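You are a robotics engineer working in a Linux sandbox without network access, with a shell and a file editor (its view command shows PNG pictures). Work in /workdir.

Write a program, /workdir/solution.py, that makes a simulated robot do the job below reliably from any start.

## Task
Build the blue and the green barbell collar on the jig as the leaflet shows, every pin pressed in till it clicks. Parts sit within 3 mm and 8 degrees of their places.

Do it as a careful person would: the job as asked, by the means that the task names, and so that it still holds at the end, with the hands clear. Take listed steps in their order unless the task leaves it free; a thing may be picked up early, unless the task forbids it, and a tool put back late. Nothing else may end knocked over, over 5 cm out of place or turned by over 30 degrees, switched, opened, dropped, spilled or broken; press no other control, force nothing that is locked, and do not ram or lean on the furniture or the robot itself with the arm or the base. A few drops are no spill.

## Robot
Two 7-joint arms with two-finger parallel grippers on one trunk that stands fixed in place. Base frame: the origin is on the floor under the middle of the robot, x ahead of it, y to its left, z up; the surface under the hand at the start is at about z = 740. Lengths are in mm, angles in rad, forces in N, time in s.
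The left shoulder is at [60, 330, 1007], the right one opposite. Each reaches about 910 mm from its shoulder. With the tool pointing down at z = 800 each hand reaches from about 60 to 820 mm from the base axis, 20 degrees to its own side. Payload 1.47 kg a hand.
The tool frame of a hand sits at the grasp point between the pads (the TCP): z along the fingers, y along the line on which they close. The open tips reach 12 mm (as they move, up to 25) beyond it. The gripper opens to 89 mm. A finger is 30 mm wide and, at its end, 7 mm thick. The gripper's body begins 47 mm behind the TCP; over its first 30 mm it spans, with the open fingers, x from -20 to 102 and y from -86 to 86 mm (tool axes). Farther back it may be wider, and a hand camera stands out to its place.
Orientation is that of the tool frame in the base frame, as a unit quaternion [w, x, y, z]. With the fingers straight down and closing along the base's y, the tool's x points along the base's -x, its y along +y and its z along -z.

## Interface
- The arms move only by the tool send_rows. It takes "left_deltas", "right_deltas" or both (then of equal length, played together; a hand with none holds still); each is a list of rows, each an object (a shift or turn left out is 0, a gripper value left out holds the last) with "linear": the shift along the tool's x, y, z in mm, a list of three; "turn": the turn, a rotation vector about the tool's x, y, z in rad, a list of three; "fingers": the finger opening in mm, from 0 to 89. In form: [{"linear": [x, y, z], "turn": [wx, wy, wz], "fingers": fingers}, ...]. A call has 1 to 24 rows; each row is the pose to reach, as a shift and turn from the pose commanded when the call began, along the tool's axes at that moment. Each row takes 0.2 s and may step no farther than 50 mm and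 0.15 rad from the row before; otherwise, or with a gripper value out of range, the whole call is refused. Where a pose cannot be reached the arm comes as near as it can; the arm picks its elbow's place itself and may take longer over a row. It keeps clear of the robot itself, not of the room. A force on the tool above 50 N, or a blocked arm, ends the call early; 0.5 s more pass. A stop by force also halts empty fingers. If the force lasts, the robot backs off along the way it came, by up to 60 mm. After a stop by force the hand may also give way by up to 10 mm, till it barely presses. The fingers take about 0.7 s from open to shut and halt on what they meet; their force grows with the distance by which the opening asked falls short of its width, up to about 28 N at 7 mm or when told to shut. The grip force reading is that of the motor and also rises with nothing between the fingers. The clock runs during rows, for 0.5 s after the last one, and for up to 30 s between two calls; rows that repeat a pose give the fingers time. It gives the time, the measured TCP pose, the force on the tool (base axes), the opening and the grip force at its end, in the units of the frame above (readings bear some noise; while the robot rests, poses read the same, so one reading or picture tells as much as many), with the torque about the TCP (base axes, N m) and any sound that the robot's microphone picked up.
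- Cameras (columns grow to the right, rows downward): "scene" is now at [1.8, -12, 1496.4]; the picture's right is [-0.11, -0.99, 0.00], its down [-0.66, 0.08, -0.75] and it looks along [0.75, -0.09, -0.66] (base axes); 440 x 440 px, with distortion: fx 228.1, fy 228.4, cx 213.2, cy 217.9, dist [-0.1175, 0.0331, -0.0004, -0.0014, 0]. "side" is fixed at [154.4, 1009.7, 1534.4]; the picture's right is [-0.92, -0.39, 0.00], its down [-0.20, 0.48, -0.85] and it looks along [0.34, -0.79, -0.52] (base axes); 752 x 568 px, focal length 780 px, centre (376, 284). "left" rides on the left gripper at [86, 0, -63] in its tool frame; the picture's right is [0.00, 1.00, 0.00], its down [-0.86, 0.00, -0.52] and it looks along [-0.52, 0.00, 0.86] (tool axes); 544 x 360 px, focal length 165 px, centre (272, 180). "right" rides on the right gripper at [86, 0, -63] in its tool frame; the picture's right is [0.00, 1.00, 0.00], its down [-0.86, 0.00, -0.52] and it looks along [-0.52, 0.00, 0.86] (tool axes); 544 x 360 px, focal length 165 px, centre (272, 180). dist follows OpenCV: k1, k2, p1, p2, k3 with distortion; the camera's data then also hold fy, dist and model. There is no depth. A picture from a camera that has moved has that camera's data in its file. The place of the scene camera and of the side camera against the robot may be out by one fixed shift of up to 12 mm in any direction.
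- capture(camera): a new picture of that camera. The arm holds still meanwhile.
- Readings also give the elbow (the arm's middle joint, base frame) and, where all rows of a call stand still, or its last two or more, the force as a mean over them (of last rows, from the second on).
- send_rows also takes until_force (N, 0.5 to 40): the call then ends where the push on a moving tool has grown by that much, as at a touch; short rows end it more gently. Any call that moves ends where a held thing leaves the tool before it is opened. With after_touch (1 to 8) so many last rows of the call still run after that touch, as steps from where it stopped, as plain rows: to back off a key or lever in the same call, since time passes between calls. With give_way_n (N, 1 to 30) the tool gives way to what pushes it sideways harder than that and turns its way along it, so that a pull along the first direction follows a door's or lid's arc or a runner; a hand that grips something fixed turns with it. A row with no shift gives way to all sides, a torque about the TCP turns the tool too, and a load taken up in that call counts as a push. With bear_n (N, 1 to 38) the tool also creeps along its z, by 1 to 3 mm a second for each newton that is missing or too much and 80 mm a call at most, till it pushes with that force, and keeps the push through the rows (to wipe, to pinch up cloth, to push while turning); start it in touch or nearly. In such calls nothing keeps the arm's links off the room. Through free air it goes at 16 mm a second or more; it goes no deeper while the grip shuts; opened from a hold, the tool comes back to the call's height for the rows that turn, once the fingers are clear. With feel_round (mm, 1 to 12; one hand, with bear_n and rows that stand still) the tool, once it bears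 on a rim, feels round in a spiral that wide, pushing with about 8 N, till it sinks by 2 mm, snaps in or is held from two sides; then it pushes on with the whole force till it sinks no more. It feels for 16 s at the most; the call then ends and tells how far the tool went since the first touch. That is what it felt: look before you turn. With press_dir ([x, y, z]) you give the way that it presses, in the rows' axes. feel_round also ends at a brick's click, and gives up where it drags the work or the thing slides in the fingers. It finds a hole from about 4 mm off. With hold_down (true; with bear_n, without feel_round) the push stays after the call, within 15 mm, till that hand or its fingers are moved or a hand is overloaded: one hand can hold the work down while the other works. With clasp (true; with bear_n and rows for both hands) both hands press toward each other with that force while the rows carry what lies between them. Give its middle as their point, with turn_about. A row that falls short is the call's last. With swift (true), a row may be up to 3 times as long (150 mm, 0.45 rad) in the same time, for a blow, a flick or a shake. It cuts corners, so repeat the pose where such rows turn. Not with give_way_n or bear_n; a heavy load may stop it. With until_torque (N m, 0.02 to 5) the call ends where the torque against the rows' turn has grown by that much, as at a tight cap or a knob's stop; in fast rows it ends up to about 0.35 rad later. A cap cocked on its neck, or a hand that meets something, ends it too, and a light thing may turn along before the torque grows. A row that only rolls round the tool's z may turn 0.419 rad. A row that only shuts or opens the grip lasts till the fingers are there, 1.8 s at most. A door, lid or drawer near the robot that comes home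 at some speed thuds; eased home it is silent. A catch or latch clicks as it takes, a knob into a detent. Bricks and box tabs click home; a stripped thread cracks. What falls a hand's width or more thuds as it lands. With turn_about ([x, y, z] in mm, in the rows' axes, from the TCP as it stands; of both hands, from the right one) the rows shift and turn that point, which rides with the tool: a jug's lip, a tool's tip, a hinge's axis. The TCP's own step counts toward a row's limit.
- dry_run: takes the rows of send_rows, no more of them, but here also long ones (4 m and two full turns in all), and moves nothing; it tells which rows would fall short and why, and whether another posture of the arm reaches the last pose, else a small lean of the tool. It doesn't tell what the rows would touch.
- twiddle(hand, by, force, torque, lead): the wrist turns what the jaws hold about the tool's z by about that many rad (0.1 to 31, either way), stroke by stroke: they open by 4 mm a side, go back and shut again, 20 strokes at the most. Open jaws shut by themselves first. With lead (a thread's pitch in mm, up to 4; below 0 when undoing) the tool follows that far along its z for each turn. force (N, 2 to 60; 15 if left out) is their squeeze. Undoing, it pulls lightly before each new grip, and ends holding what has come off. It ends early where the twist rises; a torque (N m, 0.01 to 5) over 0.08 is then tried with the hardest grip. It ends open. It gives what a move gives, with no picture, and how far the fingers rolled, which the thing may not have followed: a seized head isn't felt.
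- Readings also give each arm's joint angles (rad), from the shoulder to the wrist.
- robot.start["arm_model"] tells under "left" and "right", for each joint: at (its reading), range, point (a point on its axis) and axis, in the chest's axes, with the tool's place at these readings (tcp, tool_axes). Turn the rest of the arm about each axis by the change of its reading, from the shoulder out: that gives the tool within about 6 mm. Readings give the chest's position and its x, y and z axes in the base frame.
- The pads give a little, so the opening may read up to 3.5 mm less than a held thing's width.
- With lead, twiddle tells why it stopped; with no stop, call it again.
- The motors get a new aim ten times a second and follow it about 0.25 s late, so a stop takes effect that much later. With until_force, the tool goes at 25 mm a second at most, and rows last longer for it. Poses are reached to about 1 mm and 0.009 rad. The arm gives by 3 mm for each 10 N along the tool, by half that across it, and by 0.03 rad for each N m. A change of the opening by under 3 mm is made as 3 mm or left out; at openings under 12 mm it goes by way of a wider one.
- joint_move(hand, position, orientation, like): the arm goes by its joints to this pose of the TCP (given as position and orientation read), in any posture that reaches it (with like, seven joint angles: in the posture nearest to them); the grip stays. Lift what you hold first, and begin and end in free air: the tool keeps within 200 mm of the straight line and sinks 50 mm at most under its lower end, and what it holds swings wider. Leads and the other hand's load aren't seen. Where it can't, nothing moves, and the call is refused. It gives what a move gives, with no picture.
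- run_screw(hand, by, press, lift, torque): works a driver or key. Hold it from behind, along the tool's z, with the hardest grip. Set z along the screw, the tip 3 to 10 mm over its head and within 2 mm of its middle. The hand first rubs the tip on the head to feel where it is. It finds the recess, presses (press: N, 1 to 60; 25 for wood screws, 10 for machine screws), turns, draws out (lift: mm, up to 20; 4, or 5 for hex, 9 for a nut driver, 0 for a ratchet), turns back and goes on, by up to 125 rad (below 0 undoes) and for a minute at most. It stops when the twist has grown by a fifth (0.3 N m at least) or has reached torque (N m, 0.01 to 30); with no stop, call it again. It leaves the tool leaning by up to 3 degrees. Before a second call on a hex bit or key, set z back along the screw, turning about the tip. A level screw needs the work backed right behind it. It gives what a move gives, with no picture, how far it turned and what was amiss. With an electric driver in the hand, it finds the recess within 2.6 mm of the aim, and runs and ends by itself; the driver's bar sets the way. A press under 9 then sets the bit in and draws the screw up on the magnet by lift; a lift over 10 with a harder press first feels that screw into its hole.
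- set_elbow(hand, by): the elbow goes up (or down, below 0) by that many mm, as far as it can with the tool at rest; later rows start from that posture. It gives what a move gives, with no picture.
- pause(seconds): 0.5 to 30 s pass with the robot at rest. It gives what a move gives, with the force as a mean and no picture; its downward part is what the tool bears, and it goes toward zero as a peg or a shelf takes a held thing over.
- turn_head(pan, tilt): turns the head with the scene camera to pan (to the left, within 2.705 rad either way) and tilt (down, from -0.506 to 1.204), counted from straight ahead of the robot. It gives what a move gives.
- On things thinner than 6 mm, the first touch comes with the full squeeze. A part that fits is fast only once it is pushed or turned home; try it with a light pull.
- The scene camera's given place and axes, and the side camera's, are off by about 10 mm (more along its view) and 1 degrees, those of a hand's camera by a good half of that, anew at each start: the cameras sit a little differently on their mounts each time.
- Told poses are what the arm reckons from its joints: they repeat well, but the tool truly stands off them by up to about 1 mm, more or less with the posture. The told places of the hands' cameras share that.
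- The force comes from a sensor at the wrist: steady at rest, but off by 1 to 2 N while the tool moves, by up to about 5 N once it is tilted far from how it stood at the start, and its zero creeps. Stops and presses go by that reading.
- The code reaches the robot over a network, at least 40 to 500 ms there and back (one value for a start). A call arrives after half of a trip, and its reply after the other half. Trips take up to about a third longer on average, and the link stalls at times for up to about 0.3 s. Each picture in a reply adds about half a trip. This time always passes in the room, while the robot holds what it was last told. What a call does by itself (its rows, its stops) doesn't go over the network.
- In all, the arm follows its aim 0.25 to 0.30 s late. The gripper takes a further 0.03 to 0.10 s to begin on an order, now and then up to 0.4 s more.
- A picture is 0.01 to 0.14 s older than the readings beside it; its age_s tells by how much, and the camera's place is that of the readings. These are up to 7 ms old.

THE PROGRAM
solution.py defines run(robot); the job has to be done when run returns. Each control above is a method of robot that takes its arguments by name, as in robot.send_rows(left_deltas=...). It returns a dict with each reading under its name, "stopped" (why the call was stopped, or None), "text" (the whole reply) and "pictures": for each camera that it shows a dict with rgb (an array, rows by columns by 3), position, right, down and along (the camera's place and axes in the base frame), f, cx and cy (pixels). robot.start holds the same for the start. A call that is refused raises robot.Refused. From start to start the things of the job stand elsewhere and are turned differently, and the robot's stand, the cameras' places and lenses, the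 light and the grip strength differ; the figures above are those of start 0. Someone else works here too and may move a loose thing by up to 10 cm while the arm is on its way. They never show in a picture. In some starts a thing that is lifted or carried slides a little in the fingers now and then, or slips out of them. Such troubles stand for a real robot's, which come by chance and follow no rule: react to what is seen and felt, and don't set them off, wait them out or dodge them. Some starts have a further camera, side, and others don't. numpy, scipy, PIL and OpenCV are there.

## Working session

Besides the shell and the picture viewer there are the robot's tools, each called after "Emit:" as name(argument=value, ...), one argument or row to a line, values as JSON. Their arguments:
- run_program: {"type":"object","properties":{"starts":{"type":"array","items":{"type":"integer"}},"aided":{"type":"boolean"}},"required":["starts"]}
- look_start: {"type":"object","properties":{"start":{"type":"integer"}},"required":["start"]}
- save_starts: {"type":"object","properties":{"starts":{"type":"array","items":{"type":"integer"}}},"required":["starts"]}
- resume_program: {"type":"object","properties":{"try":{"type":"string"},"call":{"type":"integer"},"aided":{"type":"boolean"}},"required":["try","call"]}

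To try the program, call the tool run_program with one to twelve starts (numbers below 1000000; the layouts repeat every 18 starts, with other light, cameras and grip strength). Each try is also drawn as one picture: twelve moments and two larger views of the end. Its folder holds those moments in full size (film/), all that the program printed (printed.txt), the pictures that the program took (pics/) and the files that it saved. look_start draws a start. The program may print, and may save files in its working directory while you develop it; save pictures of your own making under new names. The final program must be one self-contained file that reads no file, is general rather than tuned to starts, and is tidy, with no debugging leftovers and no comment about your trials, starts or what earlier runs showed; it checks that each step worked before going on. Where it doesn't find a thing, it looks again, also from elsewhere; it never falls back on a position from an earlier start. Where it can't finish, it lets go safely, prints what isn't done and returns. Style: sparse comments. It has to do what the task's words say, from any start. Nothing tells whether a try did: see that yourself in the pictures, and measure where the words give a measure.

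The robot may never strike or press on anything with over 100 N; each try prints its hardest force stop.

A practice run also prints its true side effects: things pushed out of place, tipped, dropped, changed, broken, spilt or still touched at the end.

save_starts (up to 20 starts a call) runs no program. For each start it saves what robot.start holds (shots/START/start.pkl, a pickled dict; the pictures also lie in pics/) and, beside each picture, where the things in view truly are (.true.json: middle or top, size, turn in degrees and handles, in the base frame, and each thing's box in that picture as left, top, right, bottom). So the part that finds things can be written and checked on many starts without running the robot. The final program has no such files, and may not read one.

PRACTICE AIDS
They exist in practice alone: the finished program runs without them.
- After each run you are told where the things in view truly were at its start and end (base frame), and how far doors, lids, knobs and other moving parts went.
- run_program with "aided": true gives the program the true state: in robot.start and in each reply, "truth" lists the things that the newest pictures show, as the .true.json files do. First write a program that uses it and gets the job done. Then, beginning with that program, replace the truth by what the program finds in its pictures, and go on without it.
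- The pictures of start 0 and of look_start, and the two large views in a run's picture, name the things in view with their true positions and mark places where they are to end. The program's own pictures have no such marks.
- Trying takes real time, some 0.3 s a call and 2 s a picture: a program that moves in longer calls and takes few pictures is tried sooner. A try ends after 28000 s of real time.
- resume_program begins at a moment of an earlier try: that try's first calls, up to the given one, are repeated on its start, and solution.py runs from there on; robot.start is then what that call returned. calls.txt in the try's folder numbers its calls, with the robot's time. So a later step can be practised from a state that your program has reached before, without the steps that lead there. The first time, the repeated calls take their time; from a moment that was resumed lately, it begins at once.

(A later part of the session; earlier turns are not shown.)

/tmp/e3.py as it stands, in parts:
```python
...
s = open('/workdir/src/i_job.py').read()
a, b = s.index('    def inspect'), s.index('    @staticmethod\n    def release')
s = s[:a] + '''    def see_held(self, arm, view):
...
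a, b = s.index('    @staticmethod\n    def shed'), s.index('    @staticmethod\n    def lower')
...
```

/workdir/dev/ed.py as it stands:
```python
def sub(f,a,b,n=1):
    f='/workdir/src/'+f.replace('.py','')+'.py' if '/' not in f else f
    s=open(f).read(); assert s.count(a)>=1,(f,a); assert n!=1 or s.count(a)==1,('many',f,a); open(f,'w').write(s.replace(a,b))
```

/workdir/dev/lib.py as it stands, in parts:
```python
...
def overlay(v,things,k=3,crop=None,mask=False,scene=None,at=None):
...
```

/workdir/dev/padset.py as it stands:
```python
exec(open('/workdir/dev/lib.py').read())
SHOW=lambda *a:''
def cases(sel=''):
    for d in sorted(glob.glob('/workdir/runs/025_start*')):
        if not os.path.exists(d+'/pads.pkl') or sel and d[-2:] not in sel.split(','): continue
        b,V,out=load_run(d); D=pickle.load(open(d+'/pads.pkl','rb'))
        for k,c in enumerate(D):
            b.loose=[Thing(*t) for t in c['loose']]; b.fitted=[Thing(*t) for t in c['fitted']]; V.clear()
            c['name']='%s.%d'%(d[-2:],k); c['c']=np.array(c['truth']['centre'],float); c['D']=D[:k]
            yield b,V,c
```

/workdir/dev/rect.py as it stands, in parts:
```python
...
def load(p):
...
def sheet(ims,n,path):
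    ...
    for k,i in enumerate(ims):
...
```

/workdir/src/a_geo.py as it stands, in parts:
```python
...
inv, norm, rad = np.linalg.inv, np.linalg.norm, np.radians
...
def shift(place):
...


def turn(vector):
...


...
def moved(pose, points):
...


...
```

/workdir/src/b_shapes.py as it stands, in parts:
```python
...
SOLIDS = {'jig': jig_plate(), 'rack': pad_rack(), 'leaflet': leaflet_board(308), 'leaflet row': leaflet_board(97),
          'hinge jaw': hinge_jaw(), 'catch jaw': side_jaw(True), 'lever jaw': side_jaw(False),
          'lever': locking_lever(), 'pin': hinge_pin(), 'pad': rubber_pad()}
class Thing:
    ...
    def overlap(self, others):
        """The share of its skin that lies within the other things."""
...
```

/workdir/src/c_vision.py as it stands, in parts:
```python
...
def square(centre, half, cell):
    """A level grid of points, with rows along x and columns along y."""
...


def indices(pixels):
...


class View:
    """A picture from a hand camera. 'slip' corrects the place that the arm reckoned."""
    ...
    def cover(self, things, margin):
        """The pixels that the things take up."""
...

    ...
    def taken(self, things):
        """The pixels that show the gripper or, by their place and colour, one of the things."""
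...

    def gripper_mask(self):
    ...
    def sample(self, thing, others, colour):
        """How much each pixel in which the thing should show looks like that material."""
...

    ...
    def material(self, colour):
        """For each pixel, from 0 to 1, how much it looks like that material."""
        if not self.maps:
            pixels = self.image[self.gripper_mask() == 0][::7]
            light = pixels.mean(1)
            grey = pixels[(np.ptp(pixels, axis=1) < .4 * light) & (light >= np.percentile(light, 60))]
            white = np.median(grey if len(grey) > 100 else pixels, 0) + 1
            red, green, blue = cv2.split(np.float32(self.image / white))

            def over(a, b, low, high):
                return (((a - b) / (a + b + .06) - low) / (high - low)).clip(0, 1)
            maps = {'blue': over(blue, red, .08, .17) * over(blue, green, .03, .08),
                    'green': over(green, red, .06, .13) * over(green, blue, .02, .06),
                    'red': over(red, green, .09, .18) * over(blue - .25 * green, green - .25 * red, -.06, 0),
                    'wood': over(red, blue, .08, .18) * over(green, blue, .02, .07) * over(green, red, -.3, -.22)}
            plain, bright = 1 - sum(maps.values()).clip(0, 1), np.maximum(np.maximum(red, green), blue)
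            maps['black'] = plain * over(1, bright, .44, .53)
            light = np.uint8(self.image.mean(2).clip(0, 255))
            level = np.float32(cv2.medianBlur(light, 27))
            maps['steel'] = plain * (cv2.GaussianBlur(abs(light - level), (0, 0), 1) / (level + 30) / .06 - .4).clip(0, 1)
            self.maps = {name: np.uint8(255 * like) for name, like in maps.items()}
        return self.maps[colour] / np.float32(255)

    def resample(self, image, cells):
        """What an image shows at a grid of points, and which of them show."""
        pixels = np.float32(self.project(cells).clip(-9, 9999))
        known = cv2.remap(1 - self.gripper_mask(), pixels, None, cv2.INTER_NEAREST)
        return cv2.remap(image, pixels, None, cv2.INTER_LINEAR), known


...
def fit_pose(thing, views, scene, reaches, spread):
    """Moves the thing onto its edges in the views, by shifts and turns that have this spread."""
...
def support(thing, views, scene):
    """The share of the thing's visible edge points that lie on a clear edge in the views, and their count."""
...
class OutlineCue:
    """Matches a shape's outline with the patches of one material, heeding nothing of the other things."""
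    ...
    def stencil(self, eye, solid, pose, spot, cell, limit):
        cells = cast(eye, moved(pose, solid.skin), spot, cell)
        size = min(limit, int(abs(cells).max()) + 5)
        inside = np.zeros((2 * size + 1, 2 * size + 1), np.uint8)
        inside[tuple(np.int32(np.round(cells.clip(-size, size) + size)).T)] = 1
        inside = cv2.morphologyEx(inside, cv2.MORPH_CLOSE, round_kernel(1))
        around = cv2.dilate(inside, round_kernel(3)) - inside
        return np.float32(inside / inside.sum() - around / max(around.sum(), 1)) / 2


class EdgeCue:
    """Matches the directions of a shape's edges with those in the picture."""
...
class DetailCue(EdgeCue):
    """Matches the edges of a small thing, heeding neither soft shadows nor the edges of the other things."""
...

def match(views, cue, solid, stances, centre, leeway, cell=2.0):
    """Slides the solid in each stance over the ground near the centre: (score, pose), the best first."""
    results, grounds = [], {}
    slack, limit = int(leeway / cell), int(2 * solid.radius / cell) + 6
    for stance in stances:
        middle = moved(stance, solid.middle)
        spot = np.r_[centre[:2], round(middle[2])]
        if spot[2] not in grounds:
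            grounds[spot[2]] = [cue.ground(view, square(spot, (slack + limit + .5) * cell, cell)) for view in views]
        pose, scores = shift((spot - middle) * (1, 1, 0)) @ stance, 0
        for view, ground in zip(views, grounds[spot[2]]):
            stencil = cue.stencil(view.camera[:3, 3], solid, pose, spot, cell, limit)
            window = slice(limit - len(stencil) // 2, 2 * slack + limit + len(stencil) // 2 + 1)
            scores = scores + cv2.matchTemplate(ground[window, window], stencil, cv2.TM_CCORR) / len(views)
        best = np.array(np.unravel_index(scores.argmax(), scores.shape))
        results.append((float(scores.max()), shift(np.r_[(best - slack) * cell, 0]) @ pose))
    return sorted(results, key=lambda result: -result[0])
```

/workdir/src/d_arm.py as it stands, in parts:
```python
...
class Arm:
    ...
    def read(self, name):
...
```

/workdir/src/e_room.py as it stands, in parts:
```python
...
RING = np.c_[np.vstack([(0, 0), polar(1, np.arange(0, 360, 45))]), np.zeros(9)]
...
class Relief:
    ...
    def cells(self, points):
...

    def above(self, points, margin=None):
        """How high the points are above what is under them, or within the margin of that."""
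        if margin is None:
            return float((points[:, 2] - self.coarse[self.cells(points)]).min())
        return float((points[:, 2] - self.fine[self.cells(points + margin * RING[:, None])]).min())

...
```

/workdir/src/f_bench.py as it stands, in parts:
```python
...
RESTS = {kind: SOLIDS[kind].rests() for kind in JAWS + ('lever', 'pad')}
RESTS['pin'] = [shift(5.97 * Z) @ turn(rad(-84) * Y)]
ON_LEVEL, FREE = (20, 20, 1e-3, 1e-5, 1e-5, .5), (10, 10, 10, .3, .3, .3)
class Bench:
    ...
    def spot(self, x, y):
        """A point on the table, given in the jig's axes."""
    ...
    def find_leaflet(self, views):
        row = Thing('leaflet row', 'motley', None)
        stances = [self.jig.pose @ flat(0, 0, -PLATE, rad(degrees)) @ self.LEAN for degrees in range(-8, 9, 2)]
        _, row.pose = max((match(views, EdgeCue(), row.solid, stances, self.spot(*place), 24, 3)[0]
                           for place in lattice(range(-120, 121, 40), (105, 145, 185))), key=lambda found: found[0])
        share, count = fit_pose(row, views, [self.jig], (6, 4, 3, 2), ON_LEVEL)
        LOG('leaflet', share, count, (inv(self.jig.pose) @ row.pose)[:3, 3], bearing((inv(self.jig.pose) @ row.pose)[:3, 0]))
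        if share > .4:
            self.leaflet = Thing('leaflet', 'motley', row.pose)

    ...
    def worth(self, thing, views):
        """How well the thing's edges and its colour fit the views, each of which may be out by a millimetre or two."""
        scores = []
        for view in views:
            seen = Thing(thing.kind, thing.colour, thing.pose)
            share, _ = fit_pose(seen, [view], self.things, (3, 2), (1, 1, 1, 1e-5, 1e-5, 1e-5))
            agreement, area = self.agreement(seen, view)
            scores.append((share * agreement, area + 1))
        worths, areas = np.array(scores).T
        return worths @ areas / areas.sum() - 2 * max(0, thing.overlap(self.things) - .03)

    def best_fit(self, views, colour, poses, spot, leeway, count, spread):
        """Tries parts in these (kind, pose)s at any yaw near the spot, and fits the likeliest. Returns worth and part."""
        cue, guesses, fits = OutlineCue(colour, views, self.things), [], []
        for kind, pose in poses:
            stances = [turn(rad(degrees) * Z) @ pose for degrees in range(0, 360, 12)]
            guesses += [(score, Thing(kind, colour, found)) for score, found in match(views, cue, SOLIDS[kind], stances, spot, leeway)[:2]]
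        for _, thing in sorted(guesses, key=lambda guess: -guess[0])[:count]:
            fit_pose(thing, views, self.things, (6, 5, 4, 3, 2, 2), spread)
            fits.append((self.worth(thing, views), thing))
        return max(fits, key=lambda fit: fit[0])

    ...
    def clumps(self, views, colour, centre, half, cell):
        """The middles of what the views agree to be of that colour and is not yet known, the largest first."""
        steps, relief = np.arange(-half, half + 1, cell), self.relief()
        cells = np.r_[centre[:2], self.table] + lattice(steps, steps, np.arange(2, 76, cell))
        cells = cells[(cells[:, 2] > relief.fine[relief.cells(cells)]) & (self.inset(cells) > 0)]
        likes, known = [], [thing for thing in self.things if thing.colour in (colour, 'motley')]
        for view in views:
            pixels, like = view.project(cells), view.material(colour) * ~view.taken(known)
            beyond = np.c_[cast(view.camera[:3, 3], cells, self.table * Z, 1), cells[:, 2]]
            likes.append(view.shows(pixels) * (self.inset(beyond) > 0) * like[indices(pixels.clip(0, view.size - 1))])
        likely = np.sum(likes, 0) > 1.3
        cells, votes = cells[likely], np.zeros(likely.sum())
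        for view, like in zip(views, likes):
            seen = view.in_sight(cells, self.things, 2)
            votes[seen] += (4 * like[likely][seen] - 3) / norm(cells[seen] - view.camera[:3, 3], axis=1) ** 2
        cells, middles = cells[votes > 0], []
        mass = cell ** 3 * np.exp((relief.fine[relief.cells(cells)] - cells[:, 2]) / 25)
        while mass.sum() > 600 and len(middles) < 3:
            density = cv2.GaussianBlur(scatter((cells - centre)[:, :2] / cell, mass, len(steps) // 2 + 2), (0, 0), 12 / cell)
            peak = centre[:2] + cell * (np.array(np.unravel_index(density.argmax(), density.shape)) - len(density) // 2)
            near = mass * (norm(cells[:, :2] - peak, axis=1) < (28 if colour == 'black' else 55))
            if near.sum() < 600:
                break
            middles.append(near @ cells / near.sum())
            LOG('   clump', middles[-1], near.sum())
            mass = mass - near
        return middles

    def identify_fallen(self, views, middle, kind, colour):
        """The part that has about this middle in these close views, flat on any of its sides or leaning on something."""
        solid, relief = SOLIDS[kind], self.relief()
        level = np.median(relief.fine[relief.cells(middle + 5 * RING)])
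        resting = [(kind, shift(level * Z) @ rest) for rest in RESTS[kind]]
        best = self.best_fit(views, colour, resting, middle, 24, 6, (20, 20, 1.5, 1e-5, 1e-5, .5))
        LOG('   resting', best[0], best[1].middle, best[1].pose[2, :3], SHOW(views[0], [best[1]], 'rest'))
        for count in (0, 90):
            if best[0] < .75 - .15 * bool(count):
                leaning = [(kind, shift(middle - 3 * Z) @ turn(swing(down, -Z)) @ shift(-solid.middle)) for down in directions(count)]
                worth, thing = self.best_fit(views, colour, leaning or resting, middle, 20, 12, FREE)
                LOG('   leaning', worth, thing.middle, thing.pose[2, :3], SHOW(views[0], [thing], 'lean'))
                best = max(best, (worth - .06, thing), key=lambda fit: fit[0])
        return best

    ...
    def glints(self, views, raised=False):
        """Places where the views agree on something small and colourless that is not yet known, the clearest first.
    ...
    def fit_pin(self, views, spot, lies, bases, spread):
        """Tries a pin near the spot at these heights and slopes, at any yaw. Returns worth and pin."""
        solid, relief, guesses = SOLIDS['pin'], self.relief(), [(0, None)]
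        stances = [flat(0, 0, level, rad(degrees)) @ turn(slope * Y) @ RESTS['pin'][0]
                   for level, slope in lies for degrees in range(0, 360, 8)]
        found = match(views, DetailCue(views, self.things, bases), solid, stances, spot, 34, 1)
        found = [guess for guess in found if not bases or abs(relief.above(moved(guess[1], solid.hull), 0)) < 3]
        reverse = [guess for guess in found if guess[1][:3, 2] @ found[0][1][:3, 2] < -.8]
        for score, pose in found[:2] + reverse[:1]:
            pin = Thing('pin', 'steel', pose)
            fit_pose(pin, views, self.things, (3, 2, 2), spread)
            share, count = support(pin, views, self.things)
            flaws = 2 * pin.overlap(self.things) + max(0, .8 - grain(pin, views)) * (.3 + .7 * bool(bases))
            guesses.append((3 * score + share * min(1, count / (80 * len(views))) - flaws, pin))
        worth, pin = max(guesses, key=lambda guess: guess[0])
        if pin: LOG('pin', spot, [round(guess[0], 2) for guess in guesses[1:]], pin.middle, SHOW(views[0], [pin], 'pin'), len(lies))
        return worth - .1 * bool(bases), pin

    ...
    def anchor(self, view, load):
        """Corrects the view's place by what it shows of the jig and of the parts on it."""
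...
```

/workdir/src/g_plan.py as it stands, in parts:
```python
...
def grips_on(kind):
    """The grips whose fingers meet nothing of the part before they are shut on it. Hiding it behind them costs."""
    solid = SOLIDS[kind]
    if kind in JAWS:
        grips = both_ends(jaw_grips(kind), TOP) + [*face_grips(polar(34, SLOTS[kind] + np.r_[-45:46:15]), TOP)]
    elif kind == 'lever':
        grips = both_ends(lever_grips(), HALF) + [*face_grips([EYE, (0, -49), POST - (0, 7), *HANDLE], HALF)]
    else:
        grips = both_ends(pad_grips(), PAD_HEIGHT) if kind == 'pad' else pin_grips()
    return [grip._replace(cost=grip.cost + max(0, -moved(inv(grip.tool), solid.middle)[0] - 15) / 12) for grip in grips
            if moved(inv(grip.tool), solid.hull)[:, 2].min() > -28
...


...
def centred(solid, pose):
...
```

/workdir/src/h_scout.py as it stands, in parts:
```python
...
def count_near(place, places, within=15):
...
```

View /workdir/v/a.png

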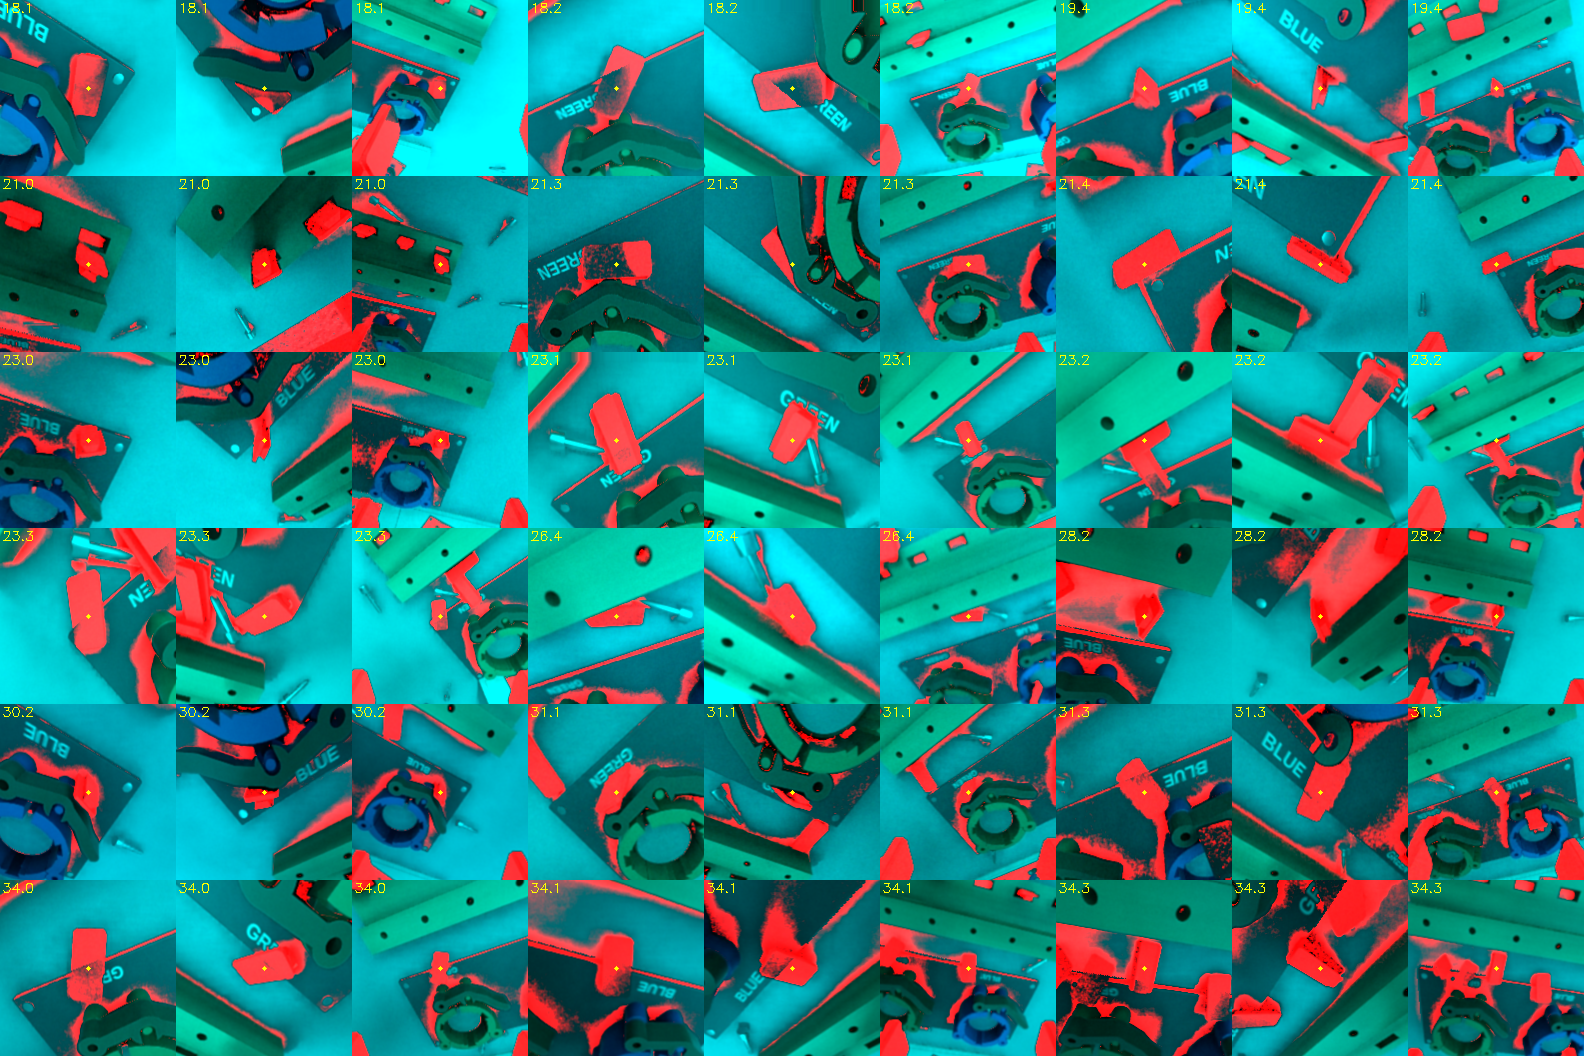

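```bash
cd /workdir && python - <<'E'
exec(open('/workdir/dev/lib.py').read())
for r in RESTS['pad']: print(r[2,:3], moved(r,SOLIDS['pad'].middle)[2])
print(SOLIDS['pad'].middle, SOLIDS['pad'].radius)
E
cat > /tmp/pad1.py <<'E'
def brightness(v):
    pixels = v.image[v.gripper_mask() == 0][::7]; light = pixels.mean(1)
    grey = pixels[(np.ptp(pixels, axis=1) < .4 * light) & (light >= np.percentile(light, 60))]
    white = np.median(grey if len(grey) > 100 else pixels, 0) + 1
    return (v.image/white).max(2)
_m=View.material
def material(v,colour):
    if not v.maps:
        _m(v,'red'); plain=1-sum(_m(v,c) for c in ('red','green','blue','wood')).clip(0,1)
        v.maps['black']=np.uint8(255*plain*((.56-brightness(v))/.1).clip(0,1))
    return _m(v,colour)
View.material=material
class Both:
    def __init__(s,a,b): s.a,s.b=a,b
    def ground(s,view,cells): return np.dstack([s.a.ground(view,cells),s.b.ground(view,cells)])
    def stencil(s,*a):
        e,o=s.a.stencil(*a),s.b.stencil(*a); p=(len(o)-len(e))//2
        return np.dstack([np.pad(e,((p,p),(p,p),(0,0))),W*o])
W=.4
def pad_worth(b,thing,views):
    sc=[]
    for view in views:
        seen=Thing(thing.kind,thing.colour,thing.pose); fit_pose(seen,[view],b.things,(3,2),(.7,.7,.7,1e-5,1e-5,1e-5))
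        sh,n=support(seen,[view],b.things); d=view.sample(seen,b.things,'black')
        sc.append((sh,d.mean() if len(d) else 0,n+1))
    sc=np.array(sc); return sc[:,0]@sc[:,2]/sc[:,2].sum(), sc[:,1]@sc[:,2]/sc[:,2].sum(), thing.overlap(b.things), sc[:,2].sum()
def identify_pad(b,views,spot):
    solid,relief=SOLIDS['pad'],b.relief(); t0=time.time()
    heights=relief.fine[relief.cells(square(spot,24,3))]
    levels,areas=np.unique(heights.round(),return_counts=True); levels=levels[areas>20]
    cue=Both(DetailCue(views,b.things,[b.jig,b.rack]),OutlineCue('black',views,b.things)); out=[]
    rests=[r for r in RESTS['pad'] if r[2,2]>-.9]
    for lies in ([shift(l*Z)@r for l in levels for r in rests],
                 [shift((l+4)*Z)@turn(s*X)@centred(solid,r) for l in np.arange(levels[0]+2,levels[-1],7) for s in (.25,.6,1) for r in rests if abs(r[2,1])>.9]):
        st=[turn(rad(d)*Z)@p for p in lies for d in range(0,360,10)]
        if not st: continue
        found=match(views,cue,solid,st,spot,26,1.5)
        found=[g for g in found if abs(relief.above(moved(g[1],solid.skin),0))<4]; picked=[]
        for sc,pose in found:
            t=Thing('pad','black',pose)
            if any(norm(t.middle-moved(p,solid.middle))<4 and abs(p[:3,2]@pose[:3,2])>.95 and p[:3,1]@pose[:3,1]>.9 for p in picked): continue
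            picked.append(pose)
            fit_pose(t,views,b.things,(4,3,2,2),(3,3,1,.02,.02,.1) if not out or len(out)<5 else (3,3,3,.15,.15,.15))
            out.append((pad_worth(b,t,views),sc,t))
            if len(picked)==5: break
    return out,time.time()-t0
def val(o): (s,d,ov,n),sc,t=o; return s*d**2-2*max(0,ov-.03)
E
cat > /tmp/t3.py <<'E'
exec(open('/workdir/dev/padset.py').read()); exec(open('/tmp/pad1.py').read())
res=[]
for b,V,c in cases(sys.argv[1]):
    views=[V[n] for n in c['near']]
    out,dt=identify_pad(b,views,c['spot']); k=max(range(len(out)),key=lambda k:val(out[k])); o=out[k]; t=o[2]
    print(c['name'],k,'val %.2f'%val(o),np.array(o[0]),'sc %.2f'%o[1],'err %.1f'%norm(t.middle-c['c']),'tilt %.0f/%d'%(np.degrees(np.arccos(abs(t.pose[2,2]))),c['truth']['tilt']),'%.0fs'%dt,flush=True)
    im=overlay(views[0],[t],1.6,160,scene=b.things,at=c['c']).copy(); cv2.putText(im,c['name']+' %.2f'%val(o),(2,12),0,.45,(255,0,255),1); res.append(im)
pickle.dump(res,open('/tmp/res%s.pkl'%sys.argv[1][:2],'wb'))
E
export OMP_NUM_THREADS=1; (timeout 560 python /tmp/t3.py 18,19,21,23 > /tmp/a1.txt 2>&1 & timeout 560 python /tmp/t3.py 26,28,30,31,34 > /tmp/a2.txt 2>&1; wait); cat /tmp/a1.txt /tmp/a2.txt
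```

```text
[0. 0. 1.] 20.000000000325073
[0. 1. 0.] 3.325076774589802
[ 0. -1.  0.] 4.6749232254102004
[ 0.  0. -1.] 20.00000000032508
[-0.02  0.33 20.  ] 21.73070557658268
18.0 0 val 0.62 [  0.75   0.92   0.04 529.  ] sc 0.38 err 1.9 tilt 0/0 7s
18.1 8 val 0.49 [  0.51   0.98   0.   362.  ] sc 0.20 err 3.1 tilt 82/90 12s
18.2 3 val 0.09 [  0.13   0.82   0.   588.  ] sc 0.27 err 15.2 tilt 2/81 4s
18.3 5 val 0.28 [  0.44   0.8    0.   477.  ] sc 0.33 err 2.6 tilt 65/79 7s
18.4 0 val 0.67 [  0.78   0.92   0.   612.  ] sc 0.57 err 0.7 tilt 90/90 8s
19.0 0 val 0.85 [  0.86   0.99   0.   469.  ] sc 0.74 err 1.1 tilt 90/90 1s
19.1 5 val 0.44 [  0.49   0.95   0.   632.  ] sc 0.38 err 4.6 tilt 83/90 7s
19.2 0 val 0.28 [  0.76   0.93   0.22 599.  ] sc 0.56 err 1.2 tilt 90/90 6s
19.3 7 val 0.73 [  0.78   0.97   0.   410.  ] sc 0.44 err 0.9 tilt 90/90 4s
19.4 0 val 0.72 [  0.78   0.96   0.   600.  ] sc 0.50 err 1.2 tilt 0/0 5s
21.0 0 val 0.53 [  0.74   0.9    0.07 572.  ] sc 0.44 err 2.6 tilt 0/0 8s
21.1 0 val 0.74 [  0.8    0.97   0.   583.  ] sc 0.43 err 2.8 tilt 0/0 10s
21.2 6 val 0.59 [  0.66   0.96   0.04 494.  ] sc 0.36 err 2.6 tilt 51/50 7s
21.3 5 val 0.11 [  0.26   0.64   0.   404.  ] sc 0.13 err 14.6 tilt 34/90 12s
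21.4 5 val 0.22 [  0.37   0.77   0.   460.  ] sc 0.42 err 1.6 tilt 79/90 4s
21.5 4 val 0.52 [  0.77   0.87   0.06 537.  ] sc 0.17 err 2.3 tilt 0/0 12s
23.0 0 val 0.77 [  0.8    0.99   0.   579.  ] sc 0.38 err 2.8 tilt 0/0 14s
23.1 5 val 0.62 [  0.74   0.92   0.   676.  ] sc 0.56 err 2.8 tilt 71/110 4s
23.2 6 val 0.63 [  0.65   0.99   0.   642.  ] sc 0.35 err 28.7 tilt 69/90 9s
23.3 7 val 0.52 [  0.56   0.97   0.01 484.  ] sc 0.38 err 1.6 tilt 68/63 4s
23.4 0 val 0.67 [  0.72   0.96   0.   570.  ] sc 0.25 err 1.8 tilt 0/0 14s
23.5 1 val 0.78 [  0.85   0.95   0.   468.  ] sc 0.74 err 0.5 tilt 90/90 2s
26.0 5 val 0.29 [  0.46   0.87   0.06 515.  ] sc 0.42 err 5.0 tilt 57/135 6s
26.1 5 val 0.41 [  0.55   0.86   0.   511.  ] sc 0.29 err 1.2 tilt 27/26 8s
26.2 1 val 0.76 [  0.81   0.97   0.   436.  ] sc 0.69 err 5.0 tilt 90/90 1s
26.3 5 val 0.64 [  0.77   0.91   0.01 461.  ] sc 0.48 err 23.0 tilt 54/137 5s
26.4 0 val 0.42 [  0.46   0.96   0.01 568.  ] sc 0.41 err 2.5 tilt 90/90 10s
26.5 1 val 0.68 [  0.75   0.95   0.   471.  ] sc 0.67 err 5.8 tilt 90/90 2s
28.0 0 val 0.74 [  0.77   0.98   0.   638.  ] sc 0.65 err 2.4 tilt 90/90 2s
28.1 0 val 0.60 [  0.81   0.86   0.04 577.  ] sc 0.30 err 2.5 tilt 0/0 11s
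28.2 0 val 0.76 [  0.78   0.99   0.   589.  ] sc 0.39 err 2.6 tilt 0/0 4s
28.3 7 val 0.25 [  0.39   0.8    0.01 432.  ] sc 0.44 err 3.8 tilt 76/90 7s
28.4 5 val 0.29 [  0.38   0.88   0.02 328.  ] sc 0.39 err 2.5 tilt 90/90 6s
28.5 0 val 0.75 [  0.77   0.98   0.   569.  ] sc 0.39 err 2.6 tilt 0/0 16s
30.0 0 val 0.62 [  0.74   0.97   0.07 544.  ] sc 0.30 err 3.0 tilt 0/0 8s
30.1 3 val 0.71 [  0.75   0.98   0.   381.  ] sc 0.35 err 1.7 tilt 89/90 2s
30.2 1 val 0.47 [  0.64   0.86   0.04 538.  ] sc 0.18 err 1.7 tilt 0/0 13s
30.3 7 val 0.43 [  0.46   0.96   0.   674.  ] sc 0.44 err 2.7 tilt 88/90 9s
30.4 3 val 0.62 [  0.82   0.88   0.04 600.  ] sc 0.25 err 1.2 tilt 0/0 7s
30.5 1 val 0.52 [  0.57   0.96   0.   418.  ] sc 0.37 err 21.3 tilt 90/76 2s
31.0 1 val 0.80 [  0.83   0.99   0.   466.  ] sc 0.52 err 0.3 tilt 90/90 2s
31.1 0 val 0.21 [  0.4    0.76   0.04 566.  ] sc 0.21 err 6.2 tilt 2/22 11s
31.2 0 val 0.61 [  0.76   0.9    0.03 569.  ] sc 0.20 err 1.7 tilt 0/0 11s
31.3 0 val 0.43 [  0.66   0.98   0.13 424.  ] sc 0.40 err 1.4 tilt 90/90 4s
31.4 1 val 0.71 [  0.73   0.98   0.   442.  ] sc 0.68 err 0.8 tilt 90/90 1s
31.5 7 val 0.75 [  0.81   0.97   0.   455.  ] sc 0.53 err 0.6 tilt 90/90 5s
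34.0 6 val 0.63 [  0.68   0.96   0.   482.  ] sc 0.40 err 0.8 tilt 60/60 4s
34.1 6 val 0.60 [  0.65   0.97   0.   456.  ] sc 0.41 err 1.9 tilt 59/59 4s
34.2 0 val 0.72 [  0.77   0.97   0.   582.  ] sc 0.46 err 1.8 tilt 0/0 4s
34.3 5 val 0.56 [  0.6    0.96   0.   678.  ] sc 0.43 err 2.5 tilt 74/74 4s
34.4 0 val 0.41 [  0.43   0.97   0.   464.  ] sc 0.51 err 4.5 tilt 89/72 2s
34.5 0 val 0.74 [  0.76   0.99   0.   461.  ] sc 0.79 err 0.9 tilt 90/90 1s
```

```bash
cd /workdir && python - <<'E'
exec(open('/workdir/dev/lib.py').read())
sheet(pickle.load(open('/tmp/res18.pkl','rb'))+pickle.load(open('/tmp/res26.pkl','rb')),10,'/workdir/v/a.png')
E
```

```text
(no output)
```

View /workdir/v/a.png

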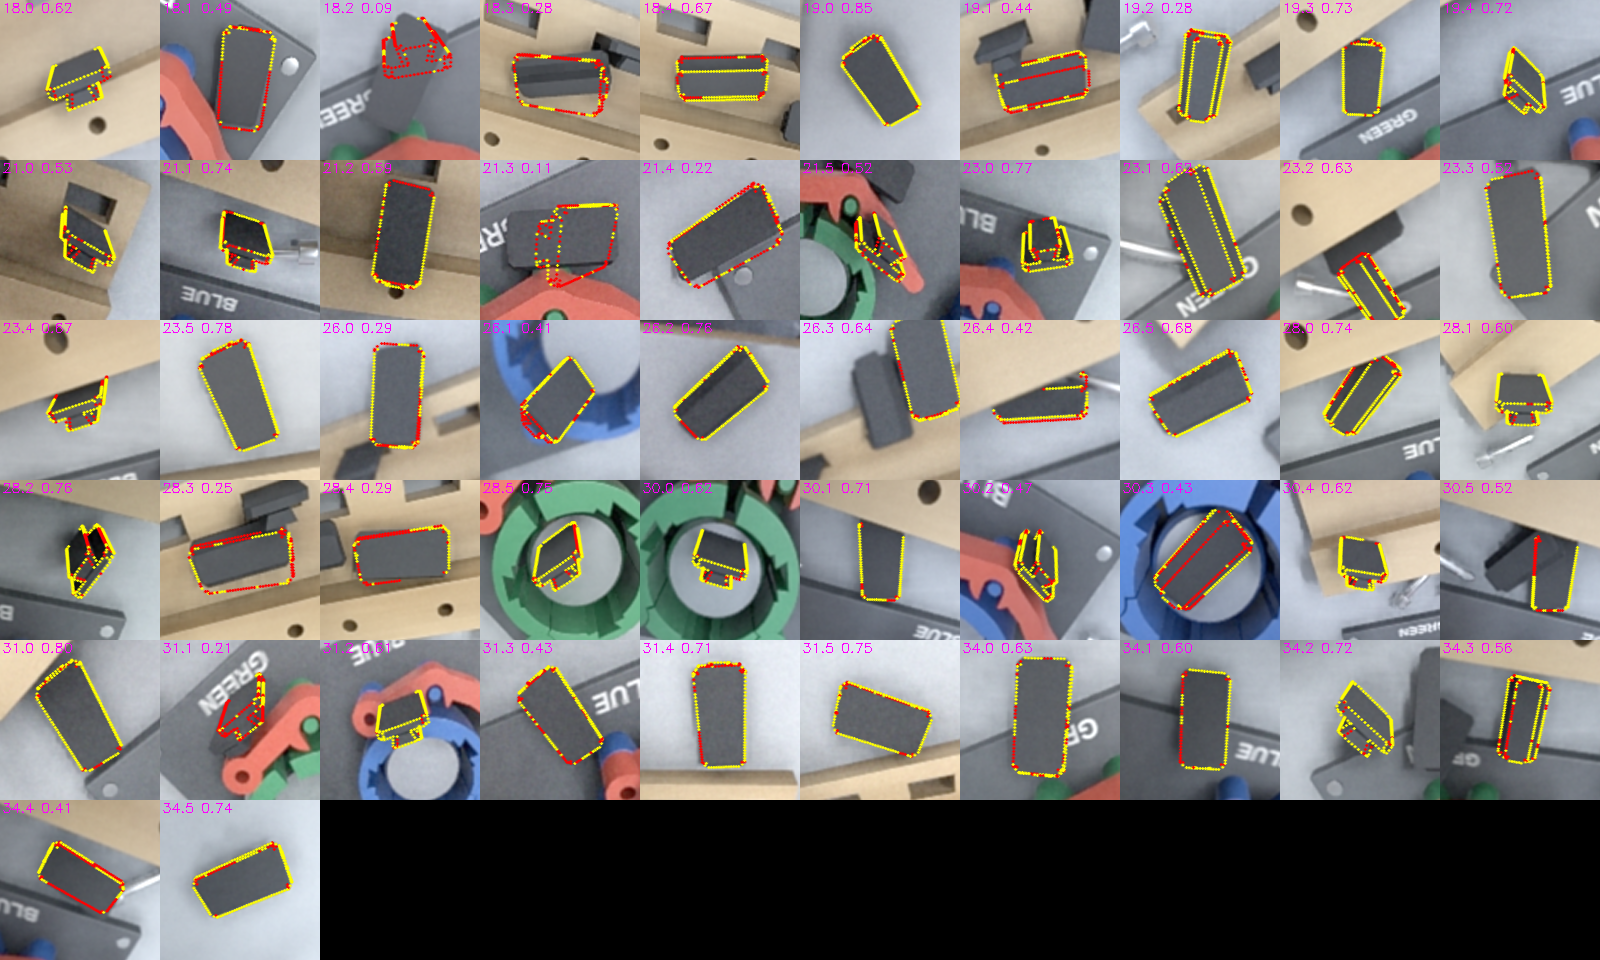

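```bash
cd /workdir && cat > /tmp/t4.py <<'E'
exec(open('/workdir/dev/padset.py').read()); exec(open('/tmp/pad1.py').read())
LOG=lambda *a:0
import inspect
src=open('/workdir/src/f_bench.py').read().replace('len(middles) < 3','len(middles) < 10'); exec(src)
def dark(b,v,mode):
    plain=1-sum(v.material(c) for c in ('red','green','blue','wood')).clip(0,1); br=brightness(v)
    jig=v.cover([b.jig],1)>0; plate=jig&(plain>.5)&(br<.7)&(v.gripper_mask()==0)
    chk=np.indices(br.shape).sum(0)%2*255
    level=cv2.medianBlur(np.uint8(np.where(plate,br*300,chk)),81)/300
    return plain*((.54-br)/.1).clip(0,1)*np.where(jig,((.95-br/(level+.01))/.13).clip(0,1) if mode else 0,1)
for b,V,c in cases(sys.argv[1]):
    views=[V[n] for n in c['far']]; others=[np.array(t['centre'],float) for t in c['all']]+[x['truth']['centre'] for x in c['D']]
    def rank(L):
        k=0
        for p in L:
            if norm((p-c['c'])[:2])<24: return str(k)
            k+=not count_near(p,others,24)
        return '-/%d'%k
    g0=b.glints(views); g1=b.glints(views,True); near=lambda L:[p for p in L if norm((p-c['last'])[:2])<170]
    o=[rank(near([p for _,p in g0])),rank(near([p for _,p in g1]))]
    for mode in (0,1):
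        for v in views: v.maps['black']=np.uint8(255*dark(b,v,mode))
        o.append(rank(b.clumps(views,'black',c['last'],200,4)))
    print(c['name'],moved(inv(b.jig.pose),c['c']).round(),c['truth']['tilt'],'d%.0f'%norm((c['c']-c['last'])[:2]),*o,flush=True)
E
export OMP_NUM_THREADS=1; (timeout 560 python /tmp/t4.py 18,19,21,23 > /tmp/a1.txt 2>&1 & timeout 560 python /tmp/t4.py 26,28,30,31,34 > /tmp/a2.txt 2>&1; wait); cat /tmp/a1.txt /tmp/a2.txt | tr -s ' ' | paste - - | column -t -s$'\t'
```

```text
bash: column: command not found
```

```bash
cat /tmp/a1.txt /tmp/a2.txt | tr -s ' ' | tr -d '.[]' | paste -d'|' - - 
```

```text
180  70 -159 26 0 d2 -/9 3 0 2|181 -115 -55 4 90 d93 -/8 1 -/4 0
182  48 -73 5 81 d47 2 -/9 1 0|183  -48 -174 19 79 d27 -/11 1 1 2
184  -44 -172 10 90 d24 -/7 1 0 0|190 -178 -170 -6 90 d66 0 -/4 0 0
191  -32 -168 10 90 d74 -/10 2 0 0|192  100 -198 10 90 d43 3 1 0 0
193  75 -99 -6 90 d17 0 -/12 0 0|194 -34 -88 10 0 d1 0 8 0 0
210 -113 -180 26 0 d1 -/12 1 1 2|211  -69 -110 10 0 d1 0 -/9 1 1
212  -22 -165 22 50 d14 -/11 2 0 0|213  45 -60 7 90 d28 -/3 1 -/0 0
214 134 -85 -2 90 d31 0 -/8 0 2|215  40 -42 59 0 d1 -/8 2 -/6 0
230 -101 -74 21 0 d0 8 1 -/6 2|231  72 -88 2 110 d40 0 0 0 0
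232  62 -113 -2 90 d38 0 -/7 0 0|233 119 -80 4 63 d19 -/8 3 0 0
234  -68 -118 11 0 d0 3 -/8 0 0|235  -48 -233 -5 90 d55 1 -/6 0 0
260  43 -206 8 135 d34 0 5 0 0|261 -51 10 40 26 d24 -/14 2 -/5 4
262 -168 -254 -6 90 d110 0 -/3 1 1|263  65 -207 7 137 d26 2 1 0 0
264  4 -113 -3 90 d48 0 -/12 0 0|265  152 -106 -6 90 d47 0 -/7 0 0
280  -34 -101 -6 90 d41 0 -/7 0 0|281  111 -135 45 0 d2 -/7 3 0 3
282 -106 -105 10 0 d3 0 -/5 0 0|283  -6 -171 10 90 d40 -/12 2 0 1
284  -52 -162 13 90 d27 -/10 2 0 1|285  71 -13 40 0 d2 -/7 0 -/3 3
300  70 -16 40 0 d1 -/16 0 -/5 1|301  -18 -102 -6 90 d28 0 -/11 1 1
302 -101 -59 20 0 d3 -/5 2 -/4 0|303 -64 -6 24 90 d19 -/12 2 -/5 0
304  111 -152 45 0 d1 -/11 3 0 3|305  -0 -106 -0 76 d40 0 -/12 0 0
310  123 -101 -6 90 d37 1 -/9 0 0|311  78 -59 21 22 d13 -/12 0 -/3 1
312 -69 -46 59 0 d1 -/12 0 -/4 7|313 -33 -70 4 90 d18 3 -/8 2 0
314 -101 -227 -6 90 d70 1 -/3 1 2|315  -5 -220 -6 90 d48 0 -/5 0 0
340  77 -80 4 60 d9 0 1 0 0|341 -28 -81 4 59 d31 0 1 3 0
342 105 -91 10 0 d1 0 -/5 0 4|343  38 -96 -1 74 d11 0 -/8 0 0
344 -95 -99 1 72 d30 0 -/6 1 0|345 -242 -136 -6 90 d160 0 -/9 1 0
```

```bash
cd /workdir && cp -r src bak/src_025 && cat > /tmp/e1.py <<'E'
exec(open('/workdir/dev/ed.py').read())
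sub('c_vision',"            maps['black'] = plain * over(1, bright, .44, .53)\n","            maps['black'], maps['grey'] = plain * over(1, bright, .23, .31), plain * (bright < .7)\n")
sub('c_vision','''    def resample(self, image, cells):''','''    def stands_out(self, base):
        """For each pixel on the grey base, how clearly it is darker than the base is thereabouts; elsewhere 1."""
        light, on = self.image.mean(2), self.cover([base], 1) > 0
        bare, speckle = on & (self.material('grey') > .5) & (self.gripper_mask() == 0), np.indices(on.shape).sum(0) % 2 * 255
        level = cv2.medianBlur(np.uint8(np.where(bare, light, speckle)), 81)
        return np.where(on, ((.95 - light / (level + .5)) / .13).clip(0, 1), 1)

    def resample(self, image, cells):''')
sub('c_vision',"around / max(around.sum(), 1)) / 2","around / max(around.sum(), 1)) / 5")
sub('c_vision','''def match(views, cue, solid, stances, centre, leeway, cell=2.0):''','''def match(views, cues, solid, stances, centre, leeway, cell=2.0):''')
sub('c_vision','''    results, grounds = [], {}
''','''    results, grounds, pairs = [], {}, list(itertools.product(views, cues))
''')
sub('c_vision',"(slack + limit + .5) * cell, cell)) for view in views]","(slack + limit + .5) * cell, cell)) for view, cue in pairs]")
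sub('c_vision',"for view, ground in zip(views, grounds[spot[2]]):","for (view, cue), ground in zip(pairs, grounds[spot[2]]):")
for f in ('f_bench','h_scout'): sub(f,"EdgeCue(), ","[EdgeCue()], ",9)
sub('f_bench',"DetailCue(views, self.things, bases), solid","[DetailCue(views, self.things, bases)], solid")
sub('f_bench',"RESTS['pin'] = ","RESTS['pad'] = RESTS['pad'][:3] + [shift(10 * Z) @ turn(np.pi / 2 * Y)]\nRESTS['pin'] = ")
sub('f_bench','''            agreement, area = self.agreement(seen, view)
            scores.append((share * agreement, area + 1))
        worths, areas = np.array(scores).T
        return worths @ areas / areas.sum() - 2 * max(0, thing.overlap(self.things) - .03)
''','''            if thing.kind == 'pad':  # what is around it may be just as dark
                dark = view.sample(seen, self.things, 'black')
                scores.append((1.25 * support(seen, [view], self.things)[0] * (dark.sum() / (len(dark) + 1)) ** 2, len(dark)))
            else:
                agreement, area = self.agreement(seen, view)
                scores.append((share * agreement, area))
        worths, areas = np.array(scores).T
        sunk = Thing(thing.kind, thing.colour, shift(1.5 * Z) @ thing.pose).overlap(self.things)
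        return np.average(worths, weights=areas + 1) - 2 * max(0, sunk - .03)
''')
sub('f_bench','''        cue, guesses, fits = OutlineCue(colour, views, self.things), [], []
''','''        cues, guesses, fits = [OutlineCue(colour, views, self.things)], [], []
        if colour == 'black':
            cues.append(DetailCue(views, self.things, [self.jig, self.rack]))
''')
sub('f_bench',"match(views, cue, SOLIDS[kind]","match(views, cues, SOLIDS[kind]")
sub('f_bench','''view.material(colour) * ~view.taken(known)
''','''view.material(colour) * ~view.taken(known)
            if colour == 'black':
                like = like * view.stands_out(self.jig)
''')
sub('f_bench','len(middles) < 3:','len(middles) < (8 if colour == \'black\' else 3):')
sub('f_bench','''        solid, relief = SOLIDS[kind], self.relief()
        level = np.median(relief.fine[relief.cells(middle + 5 * RING)])
        resting = [(kind, shift(level * Z) @ rest) for rest in RESTS[kind]]
''','''        solid = SOLIDS[kind]
        resting = [(kind, shift(level * Z) @ rest) for level in self.relief().levels(middle, 15) for rest in RESTS[kind]]
''')
sub('e_room','''    def above(self, points, margin=None):''','''    def levels(self, spot, half):
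        """The heights of the flat places in a square around the spot, the lowest first."""
        heights, areas = np.unique(self.fine[self.cells(square(spot, half, 3))].round(), return_counts=True)
        return heights[areas >= areas.max() / 5]

    def above(self, points, margin=None):''')
E
python /tmp/e1.py; cat > /tmp/t3.py <<'E'
exec(open('/workdir/dev/padset.py').read())
LOG=lambda *a:0
res=[]
for b,V,c in cases(sys.argv[1]):
    if len(sys.argv)>2 and c['name'] not in sys.argv[2].split(','): continue
    views=[V[n] for n in c['near']]; t0=time.time()
    if os.environ.get('ANCHOR'):
        for v in views: b.anchor(v,[])
    M=[m for m in b.clumps(views,'black',c['spot'],120,3)]; m=min(M,key=lambda m:norm((m-c['c'])[:2]),default=c['spot'])
    w,t=b.identify_fallen(views,m,'pad','black')
    print(c['name'],(m-c['c']).round(),'w %.2f'%w,'e %.1f'%norm(t.middle-c['c']),'%.0f/%d'%(np.degrees(np.arccos(abs(t.pose[2,2]))),c['truth']['tilt']),'%.0fs'%(time.time()-t0),flush=True)
    im=overlay(views[0],[t],1.6,160,scene=b.things,at=c['c']).copy(); cv2.putText(im,c['name']+' %.2f'%w,(2,12),0,.45,(255,0,255),1); res.append(im)
pickle.dump(res,open('/tmp/res%s.pkl'%sys.argv[1][:2],'wb'))
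E
cat > /tmp/r.sh <<'E'
export OMP_NUM_THREADS=1; (timeout 570 python /tmp/t3.py 18,19,21,23,26 $1 > /tmp/a1.txt 2>&1 & timeout 570 python /tmp/t3.py 28,30,31,34 $1 > /tmp/a2.txt 2>&1; wait); cat /tmp/a1.txt /tmp/a2.txt | tr -s ' ' | sed 's/\. / /g; s/\.\]/]/' | paste -d'|' - -
python - <<'F'
exec(open('/workdir/dev/lib.py').read())
sheet(pickle.load(open('/tmp/res18.pkl','rb'))+pickle.load(open('/tmp/res28.pkl','rb')),10,'/workdir/v/a.png')
F
E
bash /tmp/r.sh
```

```text
18.0 [-2 0 -5] w 0.86 e 1.9 0/0 2s|18.1 [ 7 -1 4] w 0.90 e 0.7 90/90 2s
18.2 [-8 7 -2] w 0.78 e 3.1 90/81 2s|18.3 [ 1 -5 -4] w 0.64 e 5.8 90/79 3s
18.4 [-1 0 3] w 0.85 e 0.7 90/90 1s|19.0 [ 1 -0 4] w 1.06 e 1.1 90/90 1s
19.1 [1 0 4] w 0.91 e 0.4 90/90 2s|19.2 [-1 1 -1] w 0.88 e 1.2 90/90 2s
19.3 [-4 -0 5] w 0.90 e 0.9 90/90 2s|19.4 [ 3 -2 -5] w 0.91 e 1.2 0/0 2s
21.0 [-2 1 -7] w 0.75 e 2.7 0/0 2s|21.1 [-3 -0 -8] w 0.96 e 3.3 0/0 2s
21.2 [-1 -0 -4] w 0.71 e 2.6 51/50 16s|21.3 [ 3 10 3] w 0.83 e 0.2 90/90 16s
21.4 [ 3 -1 2] w 0.65 e 10.1 90/90 4s|21.5 [ -9 4 -40] w 0.41 e 60.0 90/0 18s
23.0 [ 5 -1 -9] w 0.97 e 2.7 0/0 3s|23.1 [ 0 -1 -0] w 0.75 e 2.8 71/110 5s
23.2 [ 7 -9 5] w 0.61 e 4.1 90/90 4s|23.3 [-0 -0 1] w 0.82 e 0.9 63/63 17s
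23.4 [-2 -5 -8] w 0.80 e 1.7 0/0 2s|23.5 [ 1 -0 4] w 1.02 e 0.5 90/90 1s
26.0 [-1 -2 -6] w 0.67 e 2.0 45/135 16s|26.1 [ 15 -19 -27] w 0.17 e 45.4 90/26 18s
26.2 [ 0 -1 3] w 0.96 e 5.4 90/90 1s|26.3 [-1 11 -3] w 0.78 e 23.1 54/137 16s
26.4 [-3 1 1] w 0.74 e 7.7 90/90 5s|26.5 [-4 3 5] w 0.90 e 6.1 90/90 1s
28.0 [-7 1 6] w 0.94 e 2.4 90/90 2s|28.1 [ 2 -2 -19] w 0.80 e 2.5 0/0 2s
28.2 [-6 -7 -8] w 0.98 e 2.6 0/0 2s|28.3 [-2 -1 3] w 0.83 e 2.6 90/90 2s
28.4 [-3 -1 2] w 0.65 e 2.5 89/90 16s|28.5 [-4 1 -8] w 0.92 e 2.5 0/0 3s
30.0 [ -4 -5 -14] w 0.92 e 2.9 0/0 3s|30.1 [-3 -1 6] w 0.90 e 1.9 90/90 2s
30.2 [ 4 0 -8] w 0.22 e 23.5 0/0 18s|30.3 [-62 41 -3] w 0.26 e 74.0 29/90 18s
30.4 [ 6 0 -12] w 0.33 e 1.9 0/0 16s|30.5 [1 8 1] w 0.69 e 3.3 76/76 4s
31.0 [-2 -0 7] w 1.02 e 0.3 90/90 2s|31.1 [ 2 -4 -9] w 0.39 e 6.8 30/22 18s
31.2 [ -3 1 -16] w 0.70 e 1.8 0/0 6s|31.3 [ 0 -1 2] w 0.82 e 1.5 90/90 2s
31.4 [0 0 4] w 0.89 e 0.9 90/90 1s|31.5 [1 0 5] w 0.91 e 0.6 90/90 1s
34.0 [ 1 -1 -1] w 0.77 e 0.7 60/60 17s|34.1 [-0 -3 -2] w 0.74 e 1.9 59/59 5s
34.2 [ 5 4 -8] w 0.91 e 1.9 0/0 2s|34.3 [ 0 -5 5] w 0.66 e 2.5 74/74 4s
34.4 [-1 1 1] w 0.85 e 1.5 72/72 4s|34.5 [ 1 -0 3] w 0.94 e 1.0 90/90 1s
```

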